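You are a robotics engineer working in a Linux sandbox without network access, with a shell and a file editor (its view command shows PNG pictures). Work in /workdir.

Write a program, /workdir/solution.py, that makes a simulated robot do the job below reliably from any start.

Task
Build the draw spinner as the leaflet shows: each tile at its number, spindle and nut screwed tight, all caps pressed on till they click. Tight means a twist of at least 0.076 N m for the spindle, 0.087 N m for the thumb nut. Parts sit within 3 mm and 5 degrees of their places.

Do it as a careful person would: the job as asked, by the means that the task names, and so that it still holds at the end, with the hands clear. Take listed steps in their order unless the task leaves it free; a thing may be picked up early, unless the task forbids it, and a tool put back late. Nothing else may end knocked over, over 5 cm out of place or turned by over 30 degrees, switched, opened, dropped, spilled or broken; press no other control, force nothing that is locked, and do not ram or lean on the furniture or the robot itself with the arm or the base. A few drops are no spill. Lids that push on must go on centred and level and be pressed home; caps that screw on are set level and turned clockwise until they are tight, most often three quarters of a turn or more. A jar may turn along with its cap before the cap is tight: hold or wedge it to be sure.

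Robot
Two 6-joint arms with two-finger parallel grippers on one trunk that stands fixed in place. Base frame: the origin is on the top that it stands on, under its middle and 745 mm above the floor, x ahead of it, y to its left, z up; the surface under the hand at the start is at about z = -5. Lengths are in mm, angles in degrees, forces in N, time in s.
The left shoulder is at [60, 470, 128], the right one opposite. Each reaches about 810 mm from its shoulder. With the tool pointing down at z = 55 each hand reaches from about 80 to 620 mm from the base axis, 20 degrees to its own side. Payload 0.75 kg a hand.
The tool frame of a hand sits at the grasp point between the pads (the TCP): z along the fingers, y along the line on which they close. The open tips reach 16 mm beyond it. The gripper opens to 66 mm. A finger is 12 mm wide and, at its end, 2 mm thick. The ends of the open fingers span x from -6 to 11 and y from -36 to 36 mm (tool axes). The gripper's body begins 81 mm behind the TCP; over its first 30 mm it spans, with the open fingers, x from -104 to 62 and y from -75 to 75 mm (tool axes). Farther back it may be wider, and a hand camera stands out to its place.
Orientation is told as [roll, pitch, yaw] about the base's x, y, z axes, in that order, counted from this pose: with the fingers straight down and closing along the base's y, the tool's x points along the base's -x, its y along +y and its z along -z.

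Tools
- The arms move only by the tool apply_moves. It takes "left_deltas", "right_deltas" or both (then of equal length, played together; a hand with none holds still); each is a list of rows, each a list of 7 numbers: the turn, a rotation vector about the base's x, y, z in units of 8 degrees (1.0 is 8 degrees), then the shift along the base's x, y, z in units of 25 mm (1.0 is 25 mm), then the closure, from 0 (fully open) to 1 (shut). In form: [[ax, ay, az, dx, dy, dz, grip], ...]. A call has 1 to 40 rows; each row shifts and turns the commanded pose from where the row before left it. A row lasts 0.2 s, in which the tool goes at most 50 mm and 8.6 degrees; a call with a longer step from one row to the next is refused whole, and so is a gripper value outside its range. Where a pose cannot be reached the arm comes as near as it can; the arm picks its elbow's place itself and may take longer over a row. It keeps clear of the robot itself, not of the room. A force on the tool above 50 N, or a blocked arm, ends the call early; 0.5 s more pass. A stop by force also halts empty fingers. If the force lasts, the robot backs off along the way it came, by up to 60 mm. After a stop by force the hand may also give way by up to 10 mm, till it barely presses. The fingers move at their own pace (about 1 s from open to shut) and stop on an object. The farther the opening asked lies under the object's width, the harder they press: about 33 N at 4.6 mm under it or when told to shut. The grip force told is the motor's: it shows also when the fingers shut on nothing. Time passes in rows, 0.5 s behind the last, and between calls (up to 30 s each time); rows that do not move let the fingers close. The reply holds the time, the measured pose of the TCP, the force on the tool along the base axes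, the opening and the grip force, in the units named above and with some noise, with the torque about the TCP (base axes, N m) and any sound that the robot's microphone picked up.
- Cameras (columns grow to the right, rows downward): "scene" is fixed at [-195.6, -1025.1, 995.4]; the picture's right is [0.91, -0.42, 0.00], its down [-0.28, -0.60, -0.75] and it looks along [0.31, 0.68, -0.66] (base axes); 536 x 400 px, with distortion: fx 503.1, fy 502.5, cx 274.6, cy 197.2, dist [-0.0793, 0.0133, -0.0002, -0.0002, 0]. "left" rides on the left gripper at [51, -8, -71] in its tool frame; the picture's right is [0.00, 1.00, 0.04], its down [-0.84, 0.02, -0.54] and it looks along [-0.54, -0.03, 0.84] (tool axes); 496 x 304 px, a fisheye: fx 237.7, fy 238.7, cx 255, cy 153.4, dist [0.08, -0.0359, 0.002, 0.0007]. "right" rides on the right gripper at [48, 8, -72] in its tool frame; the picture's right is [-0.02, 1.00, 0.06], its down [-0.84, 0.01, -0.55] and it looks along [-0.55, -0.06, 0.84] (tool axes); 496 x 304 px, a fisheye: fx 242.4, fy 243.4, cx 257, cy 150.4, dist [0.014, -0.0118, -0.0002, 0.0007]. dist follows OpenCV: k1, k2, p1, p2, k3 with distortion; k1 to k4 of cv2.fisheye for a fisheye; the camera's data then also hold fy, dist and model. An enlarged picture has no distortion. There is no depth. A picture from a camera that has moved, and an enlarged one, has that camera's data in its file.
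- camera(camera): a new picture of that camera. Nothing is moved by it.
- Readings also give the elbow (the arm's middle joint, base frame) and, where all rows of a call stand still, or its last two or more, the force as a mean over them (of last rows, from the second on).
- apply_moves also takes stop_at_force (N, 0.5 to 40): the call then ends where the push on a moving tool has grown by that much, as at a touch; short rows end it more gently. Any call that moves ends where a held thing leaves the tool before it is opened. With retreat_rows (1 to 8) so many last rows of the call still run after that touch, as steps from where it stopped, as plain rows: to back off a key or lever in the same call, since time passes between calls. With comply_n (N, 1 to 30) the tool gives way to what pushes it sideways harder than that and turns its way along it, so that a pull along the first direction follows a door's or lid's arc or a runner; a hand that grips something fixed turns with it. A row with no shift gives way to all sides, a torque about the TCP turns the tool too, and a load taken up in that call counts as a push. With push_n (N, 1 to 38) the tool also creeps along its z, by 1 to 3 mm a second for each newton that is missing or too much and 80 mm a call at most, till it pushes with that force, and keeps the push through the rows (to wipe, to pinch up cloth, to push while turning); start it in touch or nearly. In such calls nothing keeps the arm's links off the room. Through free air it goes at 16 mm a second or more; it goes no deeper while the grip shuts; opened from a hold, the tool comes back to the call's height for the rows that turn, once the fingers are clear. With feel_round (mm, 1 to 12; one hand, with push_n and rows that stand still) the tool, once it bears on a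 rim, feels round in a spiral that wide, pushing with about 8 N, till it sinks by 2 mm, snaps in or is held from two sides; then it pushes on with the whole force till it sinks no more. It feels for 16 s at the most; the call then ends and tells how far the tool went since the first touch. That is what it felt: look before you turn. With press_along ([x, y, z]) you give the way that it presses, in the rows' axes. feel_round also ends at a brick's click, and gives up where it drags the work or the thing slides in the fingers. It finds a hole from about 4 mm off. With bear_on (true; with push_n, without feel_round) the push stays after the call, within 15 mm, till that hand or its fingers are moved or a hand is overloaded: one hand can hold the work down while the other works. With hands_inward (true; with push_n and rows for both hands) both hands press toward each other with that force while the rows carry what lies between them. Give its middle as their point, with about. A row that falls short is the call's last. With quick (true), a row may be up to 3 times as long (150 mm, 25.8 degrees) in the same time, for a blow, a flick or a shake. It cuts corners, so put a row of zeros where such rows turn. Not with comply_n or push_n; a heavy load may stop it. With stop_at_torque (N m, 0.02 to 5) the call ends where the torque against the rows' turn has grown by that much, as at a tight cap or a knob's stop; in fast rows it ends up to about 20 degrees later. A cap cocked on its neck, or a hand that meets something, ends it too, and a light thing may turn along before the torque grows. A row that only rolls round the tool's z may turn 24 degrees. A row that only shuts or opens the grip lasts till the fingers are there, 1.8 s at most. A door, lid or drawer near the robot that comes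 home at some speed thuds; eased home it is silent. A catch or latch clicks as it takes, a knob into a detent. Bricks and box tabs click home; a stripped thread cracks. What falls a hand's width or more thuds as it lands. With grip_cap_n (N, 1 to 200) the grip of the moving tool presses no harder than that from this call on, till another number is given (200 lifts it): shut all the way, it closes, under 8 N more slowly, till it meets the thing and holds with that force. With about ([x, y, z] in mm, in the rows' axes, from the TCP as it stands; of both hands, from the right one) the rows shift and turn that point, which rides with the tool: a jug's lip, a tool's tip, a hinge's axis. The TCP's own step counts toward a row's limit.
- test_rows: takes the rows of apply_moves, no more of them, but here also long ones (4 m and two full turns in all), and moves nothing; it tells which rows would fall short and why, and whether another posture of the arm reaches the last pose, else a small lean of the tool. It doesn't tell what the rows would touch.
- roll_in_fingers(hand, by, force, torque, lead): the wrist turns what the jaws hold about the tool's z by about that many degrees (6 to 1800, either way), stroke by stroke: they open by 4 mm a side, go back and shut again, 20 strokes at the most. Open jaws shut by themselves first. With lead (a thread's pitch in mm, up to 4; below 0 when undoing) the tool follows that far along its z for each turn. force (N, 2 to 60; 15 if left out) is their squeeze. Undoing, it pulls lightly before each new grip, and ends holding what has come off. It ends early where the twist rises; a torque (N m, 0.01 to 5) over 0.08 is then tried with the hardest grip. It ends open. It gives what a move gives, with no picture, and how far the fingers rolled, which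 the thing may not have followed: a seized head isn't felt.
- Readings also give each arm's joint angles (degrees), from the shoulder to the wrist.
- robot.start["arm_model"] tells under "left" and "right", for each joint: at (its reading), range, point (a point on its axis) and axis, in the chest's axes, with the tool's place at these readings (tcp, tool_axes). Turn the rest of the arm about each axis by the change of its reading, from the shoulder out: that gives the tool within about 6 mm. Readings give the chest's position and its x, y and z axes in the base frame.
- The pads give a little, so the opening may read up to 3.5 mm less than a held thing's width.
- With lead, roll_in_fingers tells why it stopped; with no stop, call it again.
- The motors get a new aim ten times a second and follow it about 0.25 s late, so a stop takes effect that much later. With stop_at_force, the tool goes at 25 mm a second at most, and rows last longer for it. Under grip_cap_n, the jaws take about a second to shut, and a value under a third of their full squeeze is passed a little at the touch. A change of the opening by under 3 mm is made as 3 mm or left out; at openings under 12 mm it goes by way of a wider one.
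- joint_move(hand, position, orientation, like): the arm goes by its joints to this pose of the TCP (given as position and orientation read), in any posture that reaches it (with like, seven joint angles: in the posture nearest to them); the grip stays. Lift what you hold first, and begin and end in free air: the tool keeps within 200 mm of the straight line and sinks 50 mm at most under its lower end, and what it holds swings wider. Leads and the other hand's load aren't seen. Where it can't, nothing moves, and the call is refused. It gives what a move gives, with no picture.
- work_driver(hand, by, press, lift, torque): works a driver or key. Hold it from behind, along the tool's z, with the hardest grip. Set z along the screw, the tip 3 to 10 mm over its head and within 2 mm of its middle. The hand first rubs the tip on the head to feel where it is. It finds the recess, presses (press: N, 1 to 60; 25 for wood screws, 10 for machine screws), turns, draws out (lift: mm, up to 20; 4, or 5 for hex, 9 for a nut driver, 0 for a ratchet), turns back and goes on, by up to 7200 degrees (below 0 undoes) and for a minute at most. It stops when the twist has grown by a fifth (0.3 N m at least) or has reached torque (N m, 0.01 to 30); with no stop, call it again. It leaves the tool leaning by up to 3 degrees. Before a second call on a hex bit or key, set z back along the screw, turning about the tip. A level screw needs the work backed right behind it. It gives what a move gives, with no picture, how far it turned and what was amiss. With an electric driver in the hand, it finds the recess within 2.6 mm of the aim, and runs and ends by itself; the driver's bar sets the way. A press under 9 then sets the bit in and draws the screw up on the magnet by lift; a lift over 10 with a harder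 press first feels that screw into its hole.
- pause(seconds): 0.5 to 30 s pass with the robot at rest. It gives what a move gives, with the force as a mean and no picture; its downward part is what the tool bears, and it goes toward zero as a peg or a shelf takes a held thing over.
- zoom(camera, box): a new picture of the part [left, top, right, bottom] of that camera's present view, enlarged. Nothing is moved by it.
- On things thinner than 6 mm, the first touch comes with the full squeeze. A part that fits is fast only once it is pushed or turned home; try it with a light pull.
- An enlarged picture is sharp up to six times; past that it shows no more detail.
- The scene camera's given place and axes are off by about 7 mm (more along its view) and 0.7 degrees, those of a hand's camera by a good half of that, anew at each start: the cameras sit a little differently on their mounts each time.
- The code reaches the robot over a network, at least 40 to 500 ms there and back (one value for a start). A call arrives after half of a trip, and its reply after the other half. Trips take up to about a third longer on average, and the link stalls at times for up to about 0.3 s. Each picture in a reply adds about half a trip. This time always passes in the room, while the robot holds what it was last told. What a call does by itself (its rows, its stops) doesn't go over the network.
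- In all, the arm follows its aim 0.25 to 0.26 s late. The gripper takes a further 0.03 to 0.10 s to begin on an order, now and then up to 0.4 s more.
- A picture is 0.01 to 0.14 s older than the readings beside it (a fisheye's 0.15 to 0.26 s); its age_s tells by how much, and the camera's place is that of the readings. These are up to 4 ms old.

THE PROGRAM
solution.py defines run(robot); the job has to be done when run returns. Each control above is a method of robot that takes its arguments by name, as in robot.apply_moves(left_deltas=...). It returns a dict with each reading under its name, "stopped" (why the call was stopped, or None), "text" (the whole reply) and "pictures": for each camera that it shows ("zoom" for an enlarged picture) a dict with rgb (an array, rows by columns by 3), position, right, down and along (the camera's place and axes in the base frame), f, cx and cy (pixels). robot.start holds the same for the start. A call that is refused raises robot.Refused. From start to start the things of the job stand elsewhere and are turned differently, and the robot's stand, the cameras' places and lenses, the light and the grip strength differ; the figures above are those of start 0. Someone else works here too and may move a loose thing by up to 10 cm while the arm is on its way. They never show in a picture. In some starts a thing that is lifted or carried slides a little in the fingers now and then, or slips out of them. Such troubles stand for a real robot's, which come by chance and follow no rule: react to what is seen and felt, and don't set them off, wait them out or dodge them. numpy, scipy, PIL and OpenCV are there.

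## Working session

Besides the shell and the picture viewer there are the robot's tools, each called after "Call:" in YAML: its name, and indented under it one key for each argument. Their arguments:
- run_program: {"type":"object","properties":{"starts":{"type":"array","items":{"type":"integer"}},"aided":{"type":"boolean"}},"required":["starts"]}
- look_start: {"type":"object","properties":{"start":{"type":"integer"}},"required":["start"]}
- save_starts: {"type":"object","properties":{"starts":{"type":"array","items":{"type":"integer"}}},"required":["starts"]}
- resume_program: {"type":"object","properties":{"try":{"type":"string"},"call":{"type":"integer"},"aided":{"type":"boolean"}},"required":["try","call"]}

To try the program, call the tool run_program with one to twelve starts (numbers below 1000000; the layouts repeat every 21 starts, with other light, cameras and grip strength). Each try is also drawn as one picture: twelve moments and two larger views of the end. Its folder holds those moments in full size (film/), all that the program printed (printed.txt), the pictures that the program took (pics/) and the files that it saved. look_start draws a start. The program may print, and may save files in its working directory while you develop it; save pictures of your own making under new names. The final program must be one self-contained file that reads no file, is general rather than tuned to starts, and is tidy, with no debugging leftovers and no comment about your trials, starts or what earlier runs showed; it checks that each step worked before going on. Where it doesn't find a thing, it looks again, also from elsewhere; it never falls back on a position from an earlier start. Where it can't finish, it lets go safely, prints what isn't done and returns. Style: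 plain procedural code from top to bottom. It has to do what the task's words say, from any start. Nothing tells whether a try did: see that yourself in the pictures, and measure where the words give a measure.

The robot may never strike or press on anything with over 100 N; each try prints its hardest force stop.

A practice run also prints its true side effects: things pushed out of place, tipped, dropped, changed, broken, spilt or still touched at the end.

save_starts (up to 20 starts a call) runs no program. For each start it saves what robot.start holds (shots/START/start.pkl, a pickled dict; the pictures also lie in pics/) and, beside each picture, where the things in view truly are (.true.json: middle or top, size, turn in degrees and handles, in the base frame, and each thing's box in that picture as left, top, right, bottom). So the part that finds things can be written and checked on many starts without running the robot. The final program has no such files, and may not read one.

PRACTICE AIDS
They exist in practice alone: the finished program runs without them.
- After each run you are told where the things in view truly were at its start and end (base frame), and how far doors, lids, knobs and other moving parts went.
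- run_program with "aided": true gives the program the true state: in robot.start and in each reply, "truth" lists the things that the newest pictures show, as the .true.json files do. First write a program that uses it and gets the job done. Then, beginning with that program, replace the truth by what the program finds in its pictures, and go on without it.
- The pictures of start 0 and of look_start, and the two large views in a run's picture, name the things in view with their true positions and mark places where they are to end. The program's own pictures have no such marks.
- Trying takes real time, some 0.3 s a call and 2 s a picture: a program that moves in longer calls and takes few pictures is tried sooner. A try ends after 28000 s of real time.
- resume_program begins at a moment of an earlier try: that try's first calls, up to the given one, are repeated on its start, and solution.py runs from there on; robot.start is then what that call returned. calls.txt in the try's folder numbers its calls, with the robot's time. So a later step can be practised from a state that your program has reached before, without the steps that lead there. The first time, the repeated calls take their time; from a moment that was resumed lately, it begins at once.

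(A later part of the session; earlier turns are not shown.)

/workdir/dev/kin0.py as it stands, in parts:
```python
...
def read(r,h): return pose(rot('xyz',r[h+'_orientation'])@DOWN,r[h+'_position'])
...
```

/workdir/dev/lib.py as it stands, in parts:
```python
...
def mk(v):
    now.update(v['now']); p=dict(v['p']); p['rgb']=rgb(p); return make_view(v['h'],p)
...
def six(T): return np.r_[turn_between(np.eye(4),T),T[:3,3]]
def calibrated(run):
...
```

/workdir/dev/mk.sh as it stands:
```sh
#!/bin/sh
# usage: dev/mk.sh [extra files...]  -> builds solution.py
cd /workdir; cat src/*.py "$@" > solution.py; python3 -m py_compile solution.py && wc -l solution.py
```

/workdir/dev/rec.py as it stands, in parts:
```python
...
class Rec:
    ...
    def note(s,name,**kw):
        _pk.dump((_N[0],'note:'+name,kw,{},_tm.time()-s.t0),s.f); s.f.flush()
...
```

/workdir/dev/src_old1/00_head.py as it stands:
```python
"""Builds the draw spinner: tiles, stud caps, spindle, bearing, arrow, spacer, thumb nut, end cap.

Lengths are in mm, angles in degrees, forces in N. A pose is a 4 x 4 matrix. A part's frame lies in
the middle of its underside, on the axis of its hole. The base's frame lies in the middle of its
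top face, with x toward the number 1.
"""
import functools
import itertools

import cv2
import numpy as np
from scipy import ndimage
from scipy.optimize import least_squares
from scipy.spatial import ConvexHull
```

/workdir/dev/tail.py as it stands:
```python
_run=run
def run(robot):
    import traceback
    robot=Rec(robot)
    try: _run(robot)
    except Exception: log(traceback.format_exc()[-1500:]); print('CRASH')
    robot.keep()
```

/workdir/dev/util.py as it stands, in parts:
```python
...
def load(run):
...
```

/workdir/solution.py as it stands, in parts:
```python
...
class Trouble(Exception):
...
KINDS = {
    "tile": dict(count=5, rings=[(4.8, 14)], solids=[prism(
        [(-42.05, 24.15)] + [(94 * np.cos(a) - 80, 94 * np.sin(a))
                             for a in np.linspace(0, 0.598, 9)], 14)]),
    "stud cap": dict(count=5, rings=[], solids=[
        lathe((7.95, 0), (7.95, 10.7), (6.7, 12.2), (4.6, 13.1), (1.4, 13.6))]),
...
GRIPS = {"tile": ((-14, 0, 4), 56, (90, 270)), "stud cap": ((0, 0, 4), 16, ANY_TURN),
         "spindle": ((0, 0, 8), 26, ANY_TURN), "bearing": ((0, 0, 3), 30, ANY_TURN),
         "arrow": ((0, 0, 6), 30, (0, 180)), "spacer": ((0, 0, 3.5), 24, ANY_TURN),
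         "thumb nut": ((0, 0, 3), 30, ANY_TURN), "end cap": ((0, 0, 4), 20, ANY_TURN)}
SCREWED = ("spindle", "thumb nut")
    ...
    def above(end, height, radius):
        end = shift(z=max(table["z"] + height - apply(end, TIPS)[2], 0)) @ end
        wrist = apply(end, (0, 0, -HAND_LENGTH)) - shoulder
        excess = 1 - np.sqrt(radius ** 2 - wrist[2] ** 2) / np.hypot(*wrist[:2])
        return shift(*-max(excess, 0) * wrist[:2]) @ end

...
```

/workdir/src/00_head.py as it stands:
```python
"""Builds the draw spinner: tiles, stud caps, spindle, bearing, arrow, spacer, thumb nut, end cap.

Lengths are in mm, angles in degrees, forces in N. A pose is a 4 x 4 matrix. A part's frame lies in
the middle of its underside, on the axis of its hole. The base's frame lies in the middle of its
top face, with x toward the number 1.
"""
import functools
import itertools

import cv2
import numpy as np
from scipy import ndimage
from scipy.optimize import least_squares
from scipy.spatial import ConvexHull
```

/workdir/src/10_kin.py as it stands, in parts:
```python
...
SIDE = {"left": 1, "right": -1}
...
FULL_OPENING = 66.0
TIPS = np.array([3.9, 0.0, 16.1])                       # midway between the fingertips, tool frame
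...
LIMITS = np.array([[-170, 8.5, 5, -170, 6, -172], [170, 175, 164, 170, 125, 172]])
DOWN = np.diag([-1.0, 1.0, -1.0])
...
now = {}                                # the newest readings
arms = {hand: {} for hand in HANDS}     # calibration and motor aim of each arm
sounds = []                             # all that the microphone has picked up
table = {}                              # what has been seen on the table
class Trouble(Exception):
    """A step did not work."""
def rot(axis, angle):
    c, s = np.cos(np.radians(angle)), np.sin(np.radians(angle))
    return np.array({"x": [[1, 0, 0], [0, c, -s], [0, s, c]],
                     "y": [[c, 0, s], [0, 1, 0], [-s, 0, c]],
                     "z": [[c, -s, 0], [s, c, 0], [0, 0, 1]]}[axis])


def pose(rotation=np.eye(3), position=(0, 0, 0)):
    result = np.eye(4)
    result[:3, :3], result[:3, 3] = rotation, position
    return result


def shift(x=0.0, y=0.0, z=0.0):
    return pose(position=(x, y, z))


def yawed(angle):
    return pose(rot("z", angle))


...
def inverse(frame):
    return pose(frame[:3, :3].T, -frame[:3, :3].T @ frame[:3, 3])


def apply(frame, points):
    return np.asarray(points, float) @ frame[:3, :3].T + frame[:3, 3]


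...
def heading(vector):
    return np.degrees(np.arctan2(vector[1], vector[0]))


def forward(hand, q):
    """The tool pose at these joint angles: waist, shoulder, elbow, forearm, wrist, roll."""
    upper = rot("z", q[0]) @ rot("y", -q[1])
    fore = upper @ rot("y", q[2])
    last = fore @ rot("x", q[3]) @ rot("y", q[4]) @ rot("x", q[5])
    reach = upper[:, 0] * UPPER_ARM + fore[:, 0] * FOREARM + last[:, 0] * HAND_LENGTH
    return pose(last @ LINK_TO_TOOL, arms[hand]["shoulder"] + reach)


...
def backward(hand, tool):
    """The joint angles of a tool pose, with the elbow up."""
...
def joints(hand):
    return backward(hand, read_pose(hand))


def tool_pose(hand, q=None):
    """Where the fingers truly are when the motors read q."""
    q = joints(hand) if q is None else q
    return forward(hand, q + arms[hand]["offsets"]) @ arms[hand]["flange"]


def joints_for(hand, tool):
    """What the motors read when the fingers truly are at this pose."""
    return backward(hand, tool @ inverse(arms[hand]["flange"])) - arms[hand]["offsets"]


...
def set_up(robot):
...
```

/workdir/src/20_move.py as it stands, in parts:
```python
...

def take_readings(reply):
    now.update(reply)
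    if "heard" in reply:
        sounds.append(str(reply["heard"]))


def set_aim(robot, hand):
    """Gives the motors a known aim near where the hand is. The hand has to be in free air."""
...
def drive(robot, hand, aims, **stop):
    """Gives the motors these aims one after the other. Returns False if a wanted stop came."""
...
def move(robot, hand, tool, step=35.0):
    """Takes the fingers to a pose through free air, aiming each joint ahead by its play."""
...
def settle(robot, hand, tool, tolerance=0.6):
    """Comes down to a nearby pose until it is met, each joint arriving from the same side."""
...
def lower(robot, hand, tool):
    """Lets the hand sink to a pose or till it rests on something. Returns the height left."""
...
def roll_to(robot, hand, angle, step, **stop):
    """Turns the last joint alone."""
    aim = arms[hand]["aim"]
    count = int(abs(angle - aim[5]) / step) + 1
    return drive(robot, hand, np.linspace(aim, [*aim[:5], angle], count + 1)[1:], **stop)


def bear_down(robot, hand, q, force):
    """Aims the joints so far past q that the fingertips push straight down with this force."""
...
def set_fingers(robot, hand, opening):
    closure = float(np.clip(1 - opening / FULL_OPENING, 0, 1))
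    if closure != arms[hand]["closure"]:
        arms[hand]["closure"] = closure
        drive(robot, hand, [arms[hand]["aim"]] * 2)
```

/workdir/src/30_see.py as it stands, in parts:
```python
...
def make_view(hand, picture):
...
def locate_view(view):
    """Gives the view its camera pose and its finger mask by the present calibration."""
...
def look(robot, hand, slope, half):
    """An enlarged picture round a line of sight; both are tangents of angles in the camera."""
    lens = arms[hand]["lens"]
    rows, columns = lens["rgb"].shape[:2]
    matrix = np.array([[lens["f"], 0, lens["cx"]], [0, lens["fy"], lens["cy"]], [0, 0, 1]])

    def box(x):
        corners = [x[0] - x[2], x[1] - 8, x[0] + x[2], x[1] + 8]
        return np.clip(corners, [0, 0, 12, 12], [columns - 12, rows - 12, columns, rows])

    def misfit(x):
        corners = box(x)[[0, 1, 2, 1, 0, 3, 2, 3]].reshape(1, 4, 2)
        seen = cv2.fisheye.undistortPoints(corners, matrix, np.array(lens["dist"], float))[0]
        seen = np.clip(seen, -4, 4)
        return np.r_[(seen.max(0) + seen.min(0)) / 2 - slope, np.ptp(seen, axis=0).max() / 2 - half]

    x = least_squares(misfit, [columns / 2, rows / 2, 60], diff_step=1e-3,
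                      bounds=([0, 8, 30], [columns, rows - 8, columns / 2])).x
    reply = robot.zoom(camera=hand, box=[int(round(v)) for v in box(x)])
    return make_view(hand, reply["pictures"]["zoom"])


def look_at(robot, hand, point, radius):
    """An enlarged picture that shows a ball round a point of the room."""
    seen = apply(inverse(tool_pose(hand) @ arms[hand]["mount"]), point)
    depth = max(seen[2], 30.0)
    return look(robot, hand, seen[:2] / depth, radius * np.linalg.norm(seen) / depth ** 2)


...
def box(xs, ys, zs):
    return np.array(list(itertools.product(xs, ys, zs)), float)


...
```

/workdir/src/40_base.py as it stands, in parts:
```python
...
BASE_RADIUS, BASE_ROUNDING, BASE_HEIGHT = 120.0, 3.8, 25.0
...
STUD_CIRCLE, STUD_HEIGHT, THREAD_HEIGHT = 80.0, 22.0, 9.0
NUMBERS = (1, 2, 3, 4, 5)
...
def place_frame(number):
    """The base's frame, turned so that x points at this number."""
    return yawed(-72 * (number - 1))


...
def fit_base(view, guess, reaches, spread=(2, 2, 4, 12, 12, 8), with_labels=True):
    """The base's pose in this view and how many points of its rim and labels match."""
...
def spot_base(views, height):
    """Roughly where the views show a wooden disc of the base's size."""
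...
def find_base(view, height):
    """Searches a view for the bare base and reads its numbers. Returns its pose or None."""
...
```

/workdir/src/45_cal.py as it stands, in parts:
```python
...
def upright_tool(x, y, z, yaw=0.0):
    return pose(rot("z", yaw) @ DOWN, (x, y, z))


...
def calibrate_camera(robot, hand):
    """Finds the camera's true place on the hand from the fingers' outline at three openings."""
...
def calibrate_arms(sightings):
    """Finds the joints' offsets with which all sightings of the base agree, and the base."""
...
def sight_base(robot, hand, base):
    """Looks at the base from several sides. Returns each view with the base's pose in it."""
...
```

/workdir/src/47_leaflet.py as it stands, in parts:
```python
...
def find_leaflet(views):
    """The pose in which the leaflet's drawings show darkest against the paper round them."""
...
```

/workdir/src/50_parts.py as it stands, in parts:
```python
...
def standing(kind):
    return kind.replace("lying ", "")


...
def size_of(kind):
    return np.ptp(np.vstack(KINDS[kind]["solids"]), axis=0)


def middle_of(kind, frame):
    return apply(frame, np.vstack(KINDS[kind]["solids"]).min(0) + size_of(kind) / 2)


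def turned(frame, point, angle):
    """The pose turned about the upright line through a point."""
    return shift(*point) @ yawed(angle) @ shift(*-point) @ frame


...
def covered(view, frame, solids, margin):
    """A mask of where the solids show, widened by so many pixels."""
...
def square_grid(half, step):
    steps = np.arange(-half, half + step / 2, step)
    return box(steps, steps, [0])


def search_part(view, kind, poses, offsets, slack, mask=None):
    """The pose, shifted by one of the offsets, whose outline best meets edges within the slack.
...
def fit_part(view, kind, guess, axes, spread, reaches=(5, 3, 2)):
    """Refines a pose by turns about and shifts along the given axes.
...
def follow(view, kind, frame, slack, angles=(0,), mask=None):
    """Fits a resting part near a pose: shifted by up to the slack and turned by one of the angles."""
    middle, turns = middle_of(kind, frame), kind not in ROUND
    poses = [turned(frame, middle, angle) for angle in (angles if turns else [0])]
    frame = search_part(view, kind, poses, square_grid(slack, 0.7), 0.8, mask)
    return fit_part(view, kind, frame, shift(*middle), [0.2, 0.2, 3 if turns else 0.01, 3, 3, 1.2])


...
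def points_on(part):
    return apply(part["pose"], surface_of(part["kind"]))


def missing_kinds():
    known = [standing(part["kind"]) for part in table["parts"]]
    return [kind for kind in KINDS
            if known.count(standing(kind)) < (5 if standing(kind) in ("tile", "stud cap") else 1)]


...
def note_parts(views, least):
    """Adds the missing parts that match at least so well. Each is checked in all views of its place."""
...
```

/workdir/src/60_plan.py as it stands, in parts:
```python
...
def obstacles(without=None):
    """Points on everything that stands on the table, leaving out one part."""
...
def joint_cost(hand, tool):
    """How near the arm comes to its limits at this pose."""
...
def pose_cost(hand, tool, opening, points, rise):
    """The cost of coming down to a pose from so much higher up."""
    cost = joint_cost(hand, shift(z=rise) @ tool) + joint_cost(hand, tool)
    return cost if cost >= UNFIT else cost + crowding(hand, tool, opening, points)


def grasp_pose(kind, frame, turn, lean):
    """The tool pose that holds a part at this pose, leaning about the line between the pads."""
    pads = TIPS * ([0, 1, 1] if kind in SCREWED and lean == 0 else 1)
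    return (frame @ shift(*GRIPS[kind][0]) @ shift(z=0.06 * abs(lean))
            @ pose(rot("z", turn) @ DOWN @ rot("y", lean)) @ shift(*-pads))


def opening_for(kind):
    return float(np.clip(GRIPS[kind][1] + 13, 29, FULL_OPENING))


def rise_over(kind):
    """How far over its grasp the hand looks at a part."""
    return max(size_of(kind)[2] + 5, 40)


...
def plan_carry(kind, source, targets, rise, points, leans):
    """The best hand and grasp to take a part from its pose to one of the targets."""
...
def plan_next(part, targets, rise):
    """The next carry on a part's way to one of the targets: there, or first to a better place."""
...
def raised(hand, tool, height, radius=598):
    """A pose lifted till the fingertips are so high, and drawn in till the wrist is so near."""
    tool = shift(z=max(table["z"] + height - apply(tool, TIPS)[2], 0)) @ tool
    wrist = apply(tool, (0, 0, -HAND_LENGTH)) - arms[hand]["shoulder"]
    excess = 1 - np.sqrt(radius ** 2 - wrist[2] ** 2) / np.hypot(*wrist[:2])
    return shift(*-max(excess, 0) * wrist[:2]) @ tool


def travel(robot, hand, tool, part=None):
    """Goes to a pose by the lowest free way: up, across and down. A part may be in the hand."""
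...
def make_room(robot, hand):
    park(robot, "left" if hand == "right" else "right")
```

```bash
cd /workdir
python3 - <<'E'
def sub(f,a,b):
    s=open(f).read(); assert s.count(a)==1,(f,a); open(f,'w').write(s.replace(a,b))
sub('src/00_head.py','import ConvexHull','import ConvexHull, cKDTree')
sub('src/30_see.py','''    return make_view(hand, reply["pictures"]["zoom"])''','''    take_readings(reply)
    return make_view(hand, reply["pictures"]["zoom"])''')
sub('src/10_kin.py','''def forward(hand, q):''','''def levelled(frame, z):
    """The upright pose at this height that is nearest to a pose."""
    return pose(rot("z", heading(frame[:, 0])), (*frame[:2, 3], z))


def forward(hand, q):''')
E
cat > src/70_hold.py <<'E'

# ---------------------------------------------------------------- looking round

# Places of the left hand (x, y, yaw) from which its camera sees its half of the table.
LOOKOUTS = [(280, 430, 0), (460, 440, 0), (460, 270, 0), (330, 130, 0), (250, 260, 0),
            (150, 260, -170), (130, 200, -40)]


def look_around(robot, hand):
    return [look(robot, hand, (side, -0.65), 0.65) for side in (-0.5, 0.5)]


def survey(robot):
    """Calibrates cameras and arms, and finds the base, the leaflet and the parts."""
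    views, ahead, sightings = [], [], []
    for hand in HANDS:
        move(robot, hand, upright_tool(*tool_pose(hand)[:2, 3], 260))
        for x, y, yaw in ((330, 400, 0), (260, 330, -50), (300, 470, -90), (300, 250, 60)):
            move(robot, hand, upright_tool(x, y * SIDE[hand], 240, yaw * SIDE[hand]))
            set_aim(robot, hand)
            if calibrate_camera(robot, hand):
                break
            log('CAMERA CALIBRATION FAILED', hand)  #dev
        else:
            raise Trouble(f"the {hand} camera does not show the fingers")
    for hand, side in SIDE.items():
        for x, y, yaw in LOOKOUTS:
            move(robot, hand, upright_tool(x, y * side, 275 if x > 400 else 250, yaw * side))
            views += look_around(robot, hand)
        move(robot, hand, pose(rot("y", -55) @ DOWN, (330, 170 * side, 270)))
        ahead.append(look(robot, hand, (0, -0.6), 1.0))
        robot.note('leaflet')  #dev
        own = sight_base(robot, hand, spot_base(views, BASE_HEIGHT))
        log('sightings', len(own))  #dev
        move(robot, hand, upright_tool(330, 450 * side, 220))
        if len(own) < 3:
            raise Trouble("the base cannot be found")
        sightings += own
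    calibrate_arms(sightings)
    table["leaflet"] = find_leaflet([locate_view(view) for view in ahead])[1]
    robot.note('cal', arms={h: {k: v for k, v in arms[h].items() if k != 'lens'} for h in HANDS}, table=table); log('BASE', six(table['base']))  #dev
    note_parts([locate_view(view) for view in views + [view for view, _ in sightings]], 0.5)


def lookouts(near):
    """Hands and poses to search from: round a point first, then all over the table."""
    hand = min(HANDS, key=lambda hand: np.linalg.norm(near - arms[hand]["shoulder"]))
    stands = [(hand, near, roll) for roll in (0, 120, -120, 60, -60)]
    stands += [(hand, np.array([x, y * SIDE[hand], 0]), roll * SIDE[hand])
               for roll in (0, 150) for hand in HANDS for x, y, _ in LOOKOUTS]
    for hand, spot, roll in stands:
        yaw = heading(spot - arms[hand]["shoulder"]) + roll
        x, y, _ = spot - 70 * rot("z", yaw)[:, 0]
        tool = raised(hand, upright_tool(x, y, 0, yaw), 200, 570)
        if pose_cost(hand, tool, FULL_OPENING, obstacles(), 0) < 200:
            yield hand, tool


def search(robot, found):
    """Looks for the missing parts until found() holds."""
    views = []
    for hand, tool in lookouts(table.get("lost", table["base"][:3, 3])):
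        make_room(robot, hand)
        travel(robot, hand, tool)
        set_fingers(robot, hand, FULL_OPENING)
        views += look_around(robot, hand)
        robot.note('search'); log('search', hand, tool[:3, 3])  #dev
        note_parts(views[-6:], 0.56)
        if found():
            return
    note_parts(views, 0.42)


def forget(part):
    """Drops a part from the known ones, because it is not where it was thought to be."""
    table["parts"] = [other for other in table["parts"] if other is not part]
    table["lost"] = (tool_pose(part["hand"]) if "hand" in part else part["pose"])[:3, 3]


def look_at_part(robot, hand, kind, frame, margin):
    return look_at(robot, hand, middle_of(kind, frame), np.linalg.norm(size_of(kind)) / 2 + margin)


def look_at_base(robot, hand, hiding):
    """A wide view in which the parts that may hide the base are left out."""
    view = look(robot, hand, (0, -0.5), 1.0)
    for part in hiding:
        frame = view["tool"] @ part["held"] if "hand" in part else part["pose"]
        view["fingers"] |= covered(view, frame, KINDS[part["kind"]]["solids"], 3)
    return view


def adopt_base(base):
    """Takes a new pose for the base and for all that is mounted on it."""
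    base = levelled(base, table["base"][2, 3])
    for part in table["parts"]:
        if "step" in part:
            part["pose"] = base @ inverse(table["base"]) @ part["pose"]
    table["base"] = base


def search_base(robot, hand, part):
    """Finds the base again from high above."""
    for roll in (0, 110, -110):
        yaw = heading(table["base"][:3, 3] - arms[hand]["shoulder"]) + roll
        x, y, z = table["base"][:3, 3] - 40 * rot("z", yaw)[:, 0]
        travel(robot, hand, raised(hand, upright_tool(x, y, 0, yaw), 220, 570), part)
        base = find_base(look_at_base(robot, hand, [part] if part else []), z)
        if base is not None:
            log('BASE AGAIN', six(inverse(table['base']) @ base))  #dev
            return adopt_base(base)
    raise Trouble("the base cannot be found")


# ---------------------------------------------------------------- taking and putting

def holds(part):
    return abs(now[part["hand"] + "_width"] + 1.3 - GRIPS[part["kind"]][1]) < 2.8


def check_hold(robot, part):
    """Looks how the part lies in the fingers, where it may have slid."""
    hand, kind = part["hand"], part["kind"]
    if not holds(part):
        raise Trouble(f"the {kind} slipped out")
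    view = look_at_part(robot, hand, kind, tool_pose(hand) @ part["held"], 9)
    pads, before = view["tool"] @ shift(*TIPS), view["tool"] @ part["held"]
    tilted = [pads @ pose(rot("y", angle)) @ inverse(pads) @ before for angle in range(-12, 13, 3)]
    slides = box(np.arange(-6, 6.1, 0.6), [0], np.arange(-6, 14, 0.6)) @ pads[:3, :3].T
    spread = np.array([1, 3, 0.01 if kind in ROUND else 2, 3, 1, 2])
    fits = [fit_part(view, kind, before, pads, spread / 30, (3, 2)),
            fit_part(view, kind, before, pads, spread, (10, 5, 3, 2)),
            fit_part(view, kind, search_part(view, kind, tilted, slides, 0.5), pads, spread)]
    frame = fits[np.argmax([fit[1] - 0.06 * k for k, fit in enumerate(fits)])][0]
    robot.note('held', kind=kind, pose=frame); log(' held', now[hand + '_width'], six(inverse(pads) @ frame @ inverse(before) @ pads), *[f[1] for f in fits])  #dev
    part["held"] = inverse(view["tool"]) @ frame


def take(robot, part, plan):
    """Looks closely at a part, shuts the fingers on it and sees how they hold it."""
    hand, kind = plan["hand"], part["kind"]
    grasp = inverse(part["pose"]) @ plan["take"]
    make_room(robot, hand)
    set_fingers(robot, hand, opening_for(kind))
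    travel(robot, hand, shift(z=rise_over(kind)) @ plan["take"])
    view = look_at_part(robot, hand, kind, part["pose"], 18)
    frame, matched, _ = follow(view, kind, part["pose"], 8, (-3, 0, 3))
    robot.note('close', kind=kind, pose=frame); log(' close', six(inverse(part['pose']) @ frame), matched, _)  #dev
    if matched < 0.4:
        forget(part)
        raise Trouble(f"the {kind} is no longer where it was")
    part["pose"], tool = frame, frame @ grasp
    move(robot, hand, shift(z=23) @ tool, 15)
    settle(robot, hand, shift(z=18) @ tool, 1.0)
    if lower(robot, hand, tool) > 4:
        raise Trouble(f"the fingers do not get down beside the {kind}")
    log(' at', (tool_pose(hand) - tool)[:3, 3])  #dev
    set_fingers(robot, hand, 0)
    part["hand"] = hand
    if not holds(part):
        raise Trouble(f"the fingers missed the {kind}")
    view = look_at_part(robot, hand, kind, frame, 9)
    poses = [turned(frame, tool[:3, 3], angle) for angle in ([0] if kind in ROUND else (-2, 0, 2))]
    frame = search_part(view, kind, poses, square_grid(5, 0.5), 0.6)
    frame, matched, _ = fit_part(view, kind, frame, shift(*middle_of(kind, frame)),
                                 [1, 1, 0.01 if kind in ROUND else 3, 3, 3, 0.5])
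    robot.note('shut', kind=kind, pose=frame); log(' shut', now[hand + '_width'], now[hand + '_grip_force'], six(inverse(part['pose']) @ frame), matched, _)  #dev
    part["held"] = inverse(view["tool"]) @ frame
    move(robot, hand, shift(z=25) @ tool, 10)


def let_go(robot, part, rise):
    """Opens the fingers and lifts the hand off the part."""
    hand = part.pop("hand")
    tool = tool_pose(hand)
    set_fingers(robot, hand, opening_for(part["kind"]))
    move(robot, hand, shift(z=rise) @ tool, 12)


def set_down(robot, part, place, rests_as):
    """Puts the held part on the table, where it rests as this kind."""
    hand = part["hand"]
    travel(robot, hand, shift(z=25) @ place @ inverse(part["held"]), part)
    check_hold(robot, part)
    tool = place @ inverse(part["held"])
    move(robot, hand, shift(z=12) @ tool, 15)
    lower(robot, hand, shift(z=-3) @ tool)
    frame = tool_pose(hand) @ part["held"]
    if rests_as != part["kind"]:
        frame = frame @ LYING[rests_as]
    log(' down', rests_as, six(frame), table['z'])  #dev
    part.update(kind=rests_as, pose=levelled(frame, table["z"]), relays=part.get("relays", 0) + 1)
    let_go(robot, part, rise_over(rests_as))


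def come_over(robot, hand, local, part=None):
    """Goes to a pose given in the base's frame. Returns the base's pose as seen from there."""
    for _ in range(2):
        q = joints_for(hand, table["base"] @ local)
        if (q != q.clip(*LIMITS)).any():
            raise Trouble("the place is out of reach")
        travel(robot, hand, table["base"] @ local, part)
        if part:
            check_hold(robot, part)
        view = look_at_base(robot, hand, [p for p in table["parts"] if "step" in p or p is part])
        base, counts = fit_base(view, table["base"], (7, 4, 2), (0.3, 0.3, 3, 8, 8, 1))
        robot.note('base', pose=base); log(' base', six(inverse(table['base']) @ base), counts[:, :2].ravel())  #dev
        if (counts[:, 0] > np.maximum(0.5 * counts[:, 1], 12)).all():
            adopt_base(base)
            return base
        search_base(robot, hand, part)
    return table["base"]

E
cat > src/80_mount.py <<'E'

# ---------------------------------------------------------------- mounting

# Heights of a part's underside over the base: where it is clear of its stud or the spindle, where
# its hole meets that, where it comes to rest by itself, and where it ends.
HEIGHTS = {"tile": (33, 22, 0, 0), "stud cap": (33, 22, 15.3, 14), "spindle": (90, 9, 7, 0),
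           "bearing": (96, 88, 24, 24), "arrow": (96, 88, 34, 34), "spacer": (96, 88, 54, 54),
           "thumb nut": (96, 88, 72.5, 66), "end cap": (96, 88, 80, 78.5)}
PITCH = 1.25
STROKE = 160    # the roll to either side when screwing
TIGHT = 0.12    # the least twist, in N m beyond the joint's friction, that counts as tight


def put_on(robot, part, target):
    """Lowers the held part over its stud or the spindle until it rests at the target."""
    hand, kind = part["hand"], part["kind"]
    clear, entry, rest, _ = HEIGHTS[kind]
    seat = inverse(table["base"]) @ target
    if kind in SCREWED:
        seat = seat @ yawed(joints_for(hand, target @ inverse(part["held"]))[5] + STROKE)
    for aside in ((0, 0), (0, 0), (1, 0), (-0.5, 0.9), (-0.5, -0.9)):
        base = come_over(robot, hand, shift(z=clear - rest) @ seat @ inverse(part["held"]), part)
        tool = shift(*aside) @ base @ seat @ inverse(part["held"])
        move(robot, hand, shift(z=entry - rest + 7) @ tool, 15)
        settle(robot, hand, shift(z=entry - rest + 2) @ tool)
        log(' over', (tool_pose(hand) - tool)[:3, 3])  #dev
        lower(robot, hand, shift(z=-2) @ tool)
        check_hold(robot, part)
        off = (tool_pose(hand) @ part["held"] - base @ seat)[:3, 3]
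        log(' ON' if off[2] < 3 and np.hypot(*off[:2]) < 3 else ' STUCK', off, now[hand + '_force'])  #dev
        if off[2] < 3 and np.hypot(*off[:2]) < 3:
            part["pose"] = table["base"] @ seat
            return
        move(robot, hand, shift(z=entry - rest + 9) @ tool, 8)
    raise Trouble(f"the {kind} does not go on")


def clicked(part):
    return any("snap" in sound or "click" in sound for sound in sounds[part["sounds"]:])


def plan_press(top):
    """The hand and pose to press on a point with shut fingers, leaning only as the reach needs."""
    options, points = [], obstacles()
    for hand, lean, roll in itertools.product(HANDS, range(0, 31, 3), (90, -90)):
        way = rot("z", heading(top - arms[hand]["shoulder"]))
        tool = (pose(way @ rot("y", -lean) @ rot("z", roll) @ DOWN, top + way[:, 0] * min(lean / 6, 1.4))
                @ shift(*-TIPS))
        cost = (pose_cost(hand, shift(z=10) @ tool, 0, points, 10) + lean ** 2 / 2
                + joint_cost(hand, shift(z=-35) @ tool)
                + np.linalg.norm(tool_pose(hand)[:3, 3] - top) / 20)
        options.append((cost, hand, tool))
    return min(options, key=lambda option: option[0])[1:]


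def press(robot, part):
    """Presses a cap that sits on its stud with the shut fingertips, harder and harder, till it clicks."""
    hand, tool = plan_press(apply(part["pose"], (0, 0, size_of(part["kind"])[2])))
    local = inverse(table["base"]) @ tool
    make_room(robot, hand)
    set_fingers(robot, hand, 0)
    for aside in ((0, 0), (1, 0), (-0.5, 0.9), (-0.5, -0.9)):
        tool = shift(*aside) @ come_over(robot, hand, shift(z=20) @ local) @ local
        move(robot, hand, shift(z=9) @ tool, 15)
        settle(robot, hand, shift(z=4) @ tool)
        lower(robot, hand, shift(z=-5) @ tool)
        q = joints(hand)
        log(' touch', hand, 'lean', np.degrees(np.arccos(-tool[2, 2])), (tool_pose(hand) - tool)[:3, 3], q)  #dev
        for force in (12, 19, 25, 30, 35, 39):
            bear_down(robot, hand, q, force)
            if clicked(part):
                break
        log(' PRESSED' if clicked(part) else ' NO CLICK', force, (tool_pose(hand) - tool)[:3, 3], now[hand + '_force'], joints(hand) - q)  #dev
        bear_down(robot, hand, q, 0)
        move(robot, hand, shift(z=20) @ tool, 10)
        if clicked(part):
            return
    raise Trouble(f"the {part['kind']} does not click")


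def grip_anew(robot, hand, point, opening):
    """Opens, rolls back and shuts again, with the roll axis upright through a point."""
    set_fingers(robot, hand, opening)
    q = backward(hand, upright_tool(*point) @ shift(z=-arms[hand]["flange"][2, 3])) - arms[hand]["offsets"]
    drive(robot, hand, [[*(q + arms[hand]["drift"])[:5], arms[hand]["aim"][5]]])
    roll_to(robot, hand, -STROKE, 23)
    tool = tool_pose(hand, np.r_[q[:5], -STROKE])
    off = (tool_pose(hand) - tool)[:3, 3]
    if np.hypot(*off[:2]) > 2 or abs(off[2]) > 1.5:
        settle(robot, hand, tool, 0.7)
        drive(robot, hand, [joints(hand) + arms[hand]["drift"]])
    log('  regrip', off, (tool_pose(hand) - tool)[:3, 3])  #dev
    set_fingers(robot, hand, 0)


def twist(robot, hand, friction):
    """Turns on in small steps. Returns how far the twist rose over the joint's friction."""
    most = 0
    for _ in range(7):
        roll_to(robot, hand, arms[hand]["aim"][5] + 4, 8)
        most = max(most, now[hand + "_torque"][2] - friction)
        log('  twist', now[hand + '_torque'][2], friction, now[hand + '_width'])  #dev
        if most > 1.6 * TIGHT:
            break
    return most


def screw(robot, part):
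    """Turns the held part down its thread, stroke by stroke, until it is tight."""
    hand, kind = part["hand"], part["kind"]
    frictions, end = [], table["base"][2, 3] + HEIGHTS[kind][3]
    for _ in range(14):
        if not holds(part):
            raise Trouble(f"the fingers lost the {kind}")
        start = joints(hand)[5]
        free = roll_to(robot, hand, STROKE, 10, stop_at_torque=TIGHT)
        part["pose"][2, 3] = max(part["pose"][2, 3] - PITCH * (joints(hand)[5] - start) / 360, end)
        log('  stroke', joints(hand)[5] - start, now[hand + '_torque'][2], now[hand + '_force'], now[hand + '_width'], (tool_pose(hand) - table['base'])[:3, 3])  #dev
        if free:
            frictions.append(now[hand + "_torque"][2])
        else:
            set_fingers(robot, hand, opening_for(kind))
            set_aim(robot, hand)
        grip_anew(robot, hand, grasp_pose(kind, part["pose"], 0, 0)[:3, 3], opening_for(kind))
        if not free and frictions and twist(robot, hand, np.median(frictions)) > TIGHT:
            part["pose"][2, 3] = end
            return
    raise Trouble(f"the {kind} does not get tight")


def check_seat(robot, hand, part):
    """Looks whether a part sits at its place, if need be from several sides."""
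    for roll in (None, 0, 100, -100):
        if roll is not None:
            yaw = heading(part["pose"][:3, 3] - arms[hand]["shoulder"]) + roll
            height = points_on(part)[:, 2].max() - table["z"] + 35
            travel(robot, hand, raised(hand, upright_tool(*part["pose"][:3, 3], yaw), height))
        view = look_at_part(robot, hand, part["kind"], part["pose"], 20)
        frame, matched, _ = follow(view, part["kind"], part["pose"], 2.1)
        off = (frame - part["pose"])[:3, 3]
        robot.note('after', kind=part['kind'], pose=frame); log(' after', off, matched, _)  #dev
        if matched > 0.4 and abs(off).max() < 3:
            return
    forget(part)
    raise Trouble(f"the {part['kind']} is not at its place")

E
cat > src/90_run.py <<'E'

# ---------------------------------------------------------------- the job

STEPS = ([("tile", number) for number in NUMBERS] + [("stud cap", number) for number in NUMBERS]
         + [(kind, "") for kind in ("spindle", "bearing", "arrow", "spacer", "thumb nut", "end cap")])


def fetch(robot, kind, number):
    """Gets a part into a hand that reaches its place. Returns the part and its pose there."""
    def loose():
        return [part for part in table["parts"] if standing(part["kind"]) == kind
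                and "step" not in part and part.get("number", number) == number]

    if not loose():
        search(robot, loose)
    if not loose():
        raise Trouble(f"the {kind} cannot be found")
    clear, _, rest, _ = HEIGHTS[kind]
    seat = table["base"] @ (place_frame(number) @ shift(STUD_CIRCLE) if number else np.eye(4))
    targets = [seat @ shift(z=rest) @ yawed(angle) for angle in range(0, 360, 30 if kind == "arrow" else 360)]
    part = min(loose(), key=lambda part: plan_carry(
        part["kind"], part["pose"], targets, clear - rest, obstacles(without=part), LEANS)["cost"])
    for _ in range(5):
        plan = plan_next(part, targets, clear - rest)
        take(robot, part, plan)
        if "rests_as" not in plan:
            return part, plan["target"]
        set_down(robot, part, plan["target"], plan["rests_as"])
    raise Trouble(f"the {kind} cannot be handed on")


def mount(robot, step):
    """Does one step of the leaflet, or what is left of it."""
    kind = step[0]
    clear, _, _, end = HEIGHTS[kind]
    part = next((part for part in table["parts"] if part.get("step") == step), None)
    if part is None:
        part, target = fetch(robot, *step)
        part["sounds"] = len(sounds)
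        put_on(robot, part, target)
        part.update(step=step, put_by=part["hand"])
    hand = part["put_by"]
    if kind in SCREWED:
        screw(robot, part)
    if "hand" in part:
        let_go(robot, part, clear - end)
    make_room(robot, hand)
    check_seat(robot, hand, part)
    if kind.endswith("cap"):
        press(robot, part)


def clear_hands(robot):
    """Lifts both hands off the work and puts back a loose part that one of them holds."""
    for hand in HANDS:
        part = next((part for part in table["parts"] if part.get("hand") == hand), None)
        carrying = part is not None and "step" not in part and holds(part)
        if part and not carrying:
            if "step" not in part:
                forget(part)
            del part["hand"]
            set_fingers(robot, hand, max(opening_for(part["kind"]), now[hand + "_width"] + 10))
        move(robot, hand, raised(hand, tool_pose(hand), 130), 15)
        set_aim(robot, hand)
        if carrying:
            set_down(robot, part, part["pose"], part["kind"])


def attempt(robot, action, *arguments):
    """Runs an action. If it goes wrong, tells why, frees the hands and returns False."""
    try:
        action(robot, *arguments)
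        return True
    except (Trouble, robot.Refused) as reason:
        print(f"{now['time']:.0f} s: {reason}")
        log('TROUBLE', reason); robot.camera(camera='scene')  #dev
        if action is not clear_hands:
            any(attempt(robot, clear_hands) for _ in range(3))
        return False


def run(robot):
    set_up(robot)
    left = list(STEPS)
    if any(attempt(robot, survey) for _ in range(2)):
        while left and any(attempt(robot, mount, left[0]) for _ in range(6)):
            log('DONE', *left[0], now['time'])  #dev
            left.pop(0)
        for hand in HANDS:
            attempt(robot, park, hand)
    if left:
        print("Not done:", ", ".join(f"{kind} {number}".strip() for kind, number in left))
    else:
        print("The spinner is built.")
E
cat > dev/p1.py <<'E'
# offline plan test on the true layouts
from lib import *
import json,time,sys
def log(*a):
    if VERB: print('   ',*[round(float(x)) if isinstance(x,(float,np.floating)) else x.round() if isinstance(x,np.ndarray) else x for x in a])
NAME={'brass stud cap':'stud cap','ball bearing':'bearing','spinner arrow':'arrow','white spacer':'spacer','green end cap':'end cap'}
COL={'yellow':1,'green':2,'red':3,'blue':4,'purple':5}
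VERB=0
for run in sys.argv[1:]:
    S,V=calibrated(run); ncal=[n for n,name,*_ in load(run) if name=='note:cal'][0]; V=[v for v in V if 18<v['n']<=ncal]
    f=f'out/parts_{run}.pkl'; table['parts']=[]
    if os.path.exists(f): table.update(pickle.load(open(f,'rb')))
    else:
        if 'leaflet' not in table: table['leaflet']=find_leaflet([mk(v) for v in V if v['tag']=='leaflet'])[1]
        note_parts([mk(v) for v in V if v['tag']!='leaflet'],0.5); pickle.dump(dict(table),open(f,'wb'))
    out=[]; t0=time.time()
    def take(robot,part,plan): out.append(f"{part['kind'][:2]}{'>' if 'rests_as' in plan else ''}{plan['hand'][0].upper()}{plan['lean']}:{plan['cost']:.0f}")
    def set_down(robot,part,place,rests_as):
        fr=place@LYING[rests_as] if rests_as!=part['kind'] else place
        part.update(kind=rests_as,pose=levelled(fr,table['z']),relays=part.get('relays',0)+1)
    def search(*a): pass
    for step in STEPS:
        try:
            part,target=fetch(None,*step); part.update(step=step,pose=target)
        except Trouble as e: out.append(f'!!{e}')
    print(run,table['base'][:2,3].round(),missing_kinds(),round(time.time()-t0),' '.join(out))
E
cd dev; (python3 p1.py 025_start2{1,2,3,4,5,6} > out/p1a.txt 2>&1 &  python3 p1.py 025_start2{7,8,9} 025_start3{0,1} > out/p1b.txt 2>&1; wait); cat out/p1a.txt out/p1b.txt
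```

```text
Traceback (most recent call last):
  File "/workdir/dev/p1.py", line 15, in <module>
    note_parts([mk(v) for v in V if v['tag']!='leaflet'],0.5); pickle.dump(dict(table),open(f,'wb'))
    ~~~~~~~~~~^^^^^^^^^^^^^^^^^^^^^^^^^^^^^^^^^^^^^^^^^^^^^^^
  File "/workdir/src/50_parts.py", line 263, in note_parts
    log(' found', part['kind'], part.get('number'), middle_of(part['kind'], part['pose']), part['match'])  #dev
    ^^^
NameError: name 'log' is not defined
Traceback (most recent call last):
  File "/workdir/dev/p1.py", line 15, in <module>
    note_parts([mk(v) for v in V if v['tag']!='leaflet'],0.5); pickle.dump(dict(table),open(f,'wb'))
    ~~~~~~~~~~^^^^^^^^^^^^^^^^^^^^^^^^^^^^^^^^^^^^^^^^^^^^^^^
  File "/workdir/src/50_parts.py", line 263, in note_parts
    log(' found', part['kind'], part.get('number'), middle_of(part['kind'], part['pose']), part['match'])  #dev
    ^^^
NameError: name 'log' is not defined
```

```bash
cd /workdir/dev; sed -i 's/^from lib import \*/exec(open("lib.py").read())/' p1.py; echo "
def log(*a): pass" >> lib.py; (python3 p1.py 025_start2{1,2,3,4,5,6} > out/p1a.txt 2>&1 &  python3 p1.py 025_start2{7,8,9} 025_start3{0,1} > out/p1b.txt 2>&1; wait); cat out/p1a.txt out/p1b.txt
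```

```text
025_start21 [343. -94.] [] 27 tiR-10:60 tiL10:102 ti>L10:145 tiR0:57 ti>L10:72 tiR0:57 tiR0:63 stR0:61 stR0:61 stR0:71 stR0:64 stR10:192 spR0:4 beR-10:30 arL-20:142 spR10:103 thR0:0 enR20:294
025_start22 [307.  69.] [] 28 tiL-10:79 tiL0:58 ti>R0:57 tiL0:56 tiL0:59 tiL10:131 stL0:61 st>R0:61 stL0:61 st>R0:61 stL0:61 stR-10:101 stR0:63 ly>R36:69 spL0:0 beR-20:43 arL0:14 spR-20:133 th>R0:3 thL0:0 enR20:287
025_start23 [257.  13.] ['tile'] 14 tiL-10:96 tiL-20:137 !!the tile cannot be found tiL0:134 tiL0:57 stR-10:85 stL0:89 stR0:3 stR-10:105 stR0:141 ly>R36:30 spR0:2 beR0:13 arR-10:42 spR-10:112 thR0:2 enR0:206
025_start24 [351.  23.] [] 27 tiL-10:66 tiL0:58 tiL0:70 ti>L10:105 tiR-10:75 tiL-10:73 stR0:72 st>R0:61 stL0:61 st>R0:73 stL0:73 stR0:81 stR-10:97 sp>R0:12 spL0:12 beR-10:27 arR-20:83 spR-10:123 th>R0:16 thL0:16 enR20:273
025_start25 [338.  34.] [] 29 tiL-10:55 ti>R-10:73 tiL0:58 tiL0:59 tiL10:88 tiL10:84 stR0:61 st>R0:62 stL0:61 st>R0:65 stL0:61 stR-10:123 stR0:182 sp>R0:6 spL0:1 beR-20:45 arL-10:105 spR-20:130 th>R10:40 thL0:1 enR-20:240
025_start26 [349.  12.] [] 31 tiL-10:56 tiL0:57 tiL-10:87 ti>L10:93 tiR0:58 tiL-20:130 stR-10:89 st>R0:61 stL0:61 stR-20:149 stR0:69 stR0:100 ly>R0:115 ly>R36:37 spL0:23 beR-10:17 arR-10:28 spR10:130 th>R0:34 thL0:34 enR10:222
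025_start27 [233. -21.] ['stud cap'] 29 tiL-10:60 tiR0:58 tiL0:59 tiL-10:165 tiL20:148 stR0:61 stR0:61 stR-10:84 stR10:227 !!the stud cap cannot be found ly>R0:99 ly>R36:15 spR0:0 beR10:148 arL0:17 spR10:115 thR0:105 enR20:263
025_start28 [350.  -1.] [] 33 tiL-10:147 tiL0:59 tiL-10:82 ti>L0:62 tiR0:57 tiL10:76 stL0:62 stL-20:153 stR-20:153 stR0:62 stR20:185 ly>R0:98 ly>R36:28 spR0:65 beL-10:36 arR-10:27 spR10:114 thR0:93 enR-10:211
025_start29 [386. -64.] [] 35 tiL-20:83 tiL-10:89 tiL-20:104 ti>L0:66 tiR0:66 ti>L0:57 tiR0:57 stR0:61 stR-10:87 stR-20:128 stR0:61 stR0:66 ly>R0:97 ly>R36:16 spR0:2 beR-10:10 arR-10:30 spR20:205 th>L-10:13 thR0:2 enR0:201
025_start30 [369. -97.] [] 30 tiL-20:102 ti>L0:61 tiR0:60 tiL-20:158 ti>L-10:69 tiR0:57 tiR0:59 stR0:68 stR0:109 stR10:153 stR10:181 stR20:273 ly>R36:29 spR0:0 beR-20:64 arL-30:128 spR0:95 thR0:35 enR10:231
025_start31 [287.  -5.] [] 37 tiL-10:56 tiL0:57 tiL0:59 ti>L0:100 tiR0:72 tiL-10:121 stR0:61 stR-10:108 stR10:159 stR10:144 stR10:183 ly>R36:18 spR0:0 beR-10:23 arR0:17 spR20:168 th>R20:62 thR0:0 enR10:239
```

```bash
cd /workdir
cat > dev/ed.py <<'E'
def sub(f,a,b):
    f='/workdir/src/'+f if '/' not in f else f
    import glob; f=glob.glob(f+'*')[0]
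    s=open(f).read(); assert s.count(a)==1,(f,s.count(a),a); open(f,'w').write(s.replace(a,b))
def cut(f,a,z,b):
    "replace from a up to (not including) z"
    import glob; f=glob.glob('/workdir/src/'+f+'*')[0]
    s=open(f).read(); i=s.index(a); j=s.index(z,i+1) if z else len(s); open(f,'w').write(s[:i]+b+s[j:])
E
cd dev; python3 - <<'E'
from ed import *
sub('80','''def screw(robot, part):
    """Turns the held part down its thread, stroke by stroke, until it is tight."""
    hand, kind = part["hand"], part["kind"]
    frictions, end = [], table["base"][2, 3] + HEIGHTS[kind][3]
''','''def screw(robot, hand, part):
    """Turns a part down its thread, stroke by stroke, until it is tight."""
    kind, frictions = part["kind"], []
    clear, _, rest, end = HEIGHTS[kind] + table["base"][2, 3]
    if "hand" not in part:
        local = inverse(table["base"]) @ part["pose"] @ inverse(part["held"])
        move(robot, hand, come_over(robot, hand, shift(z=clear - rest) @ local) @ shift(z=5) @ local, 12)
        part["hand"] = hand
        grip_anew(robot, hand, part)
''')
sub('80','grip_anew(robot, hand, grasp_pose(kind, part["pose"], 0, 0)[:3, 3], opening_for(kind))','grip_anew(robot, hand, part)')
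sub('80','''def grip_anew(robot, hand, point, opening):
    """Opens, rolls back and shuts again, with the roll axis upright through a point."""
    set_fingers(robot, hand, opening)
    q = backward(hand, upright_tool(*point) @ shift(z=-arms[hand]["flange"][2, 3])) - arms[hand]["offsets"]
    drive(robot, hand, [[*(q + arms[hand]["drift"])[:5], arms[hand]["aim"][5]]])
''','''def grip_anew(robot, hand, part):
    """Opens, rolls back and shuts again, with the roll joint's axis on that of the part."""
    arm = arms[hand]
    set_fingers(robot, hand, opening_for(part["kind"]))
    x, y, z = grasp_pose(part["kind"], part["pose"], 0, 0)[:3, 3]
    q = backward(hand, upright_tool(x, y, z + arm["flange"][2, 3])) - arm["offsets"]
    drive(robot, hand, [[*(q + arm["drift"])[:5], arm["aim"][5]]])
''')
sub('80','drive(robot, hand, [joints(hand) + arms[hand]["drift"]])','drive(robot, hand, [joints(hand) + arm["drift"]])')
sub('90','''        screw(robot, part)
    if "hand" in part:
        let_go(robot, part, clear - end)
    make_room(robot, hand)
''','''        screw(robot, hand, part)
    if "hand" in part:
        let_go(robot, part, max(clear - end, 30))
''')
sub('90','''    hand = part["put_by"]
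''','''    hand = part["put_by"]
    make_room(robot, hand)
''')
sub('90',"log('DONE', *left[0], now['time'])  #dev","log('DONE', *left[0], now['time'], truth(robot, left[0]))  #dev")
sub('90',"log('TROUBLE', reason); robot.camera(camera='scene')  #dev","log('TROUBLE', reason, truth(robot, arguments[0]) if action is mount else '')  #dev")
E
cat >> rec.py <<'E'
def truth(robot,step):
    T=robot.camera(camera='scene').get('truth') or []
    name=['','yellow','green team','red','blue','purple'][step[1]] if step[0]=='tile' else step[0]
    seat=table['base']@(place_frame(step[1])@shift(STUD_CIRCLE) if step[1] else np.eye(4))
    c=[(apply(inverse(seat),t['centre']).round(1).tolist(),t['yaw'],t['tilt']) for t in T if name in t['name']]
    return sorted(c,key=lambda c:np.hypot(*c[0][:2]))[:1]
E
cd ..; dev/mk.sh dev/rec.py dev/tail.py
```

```text
1707 solution.py
```

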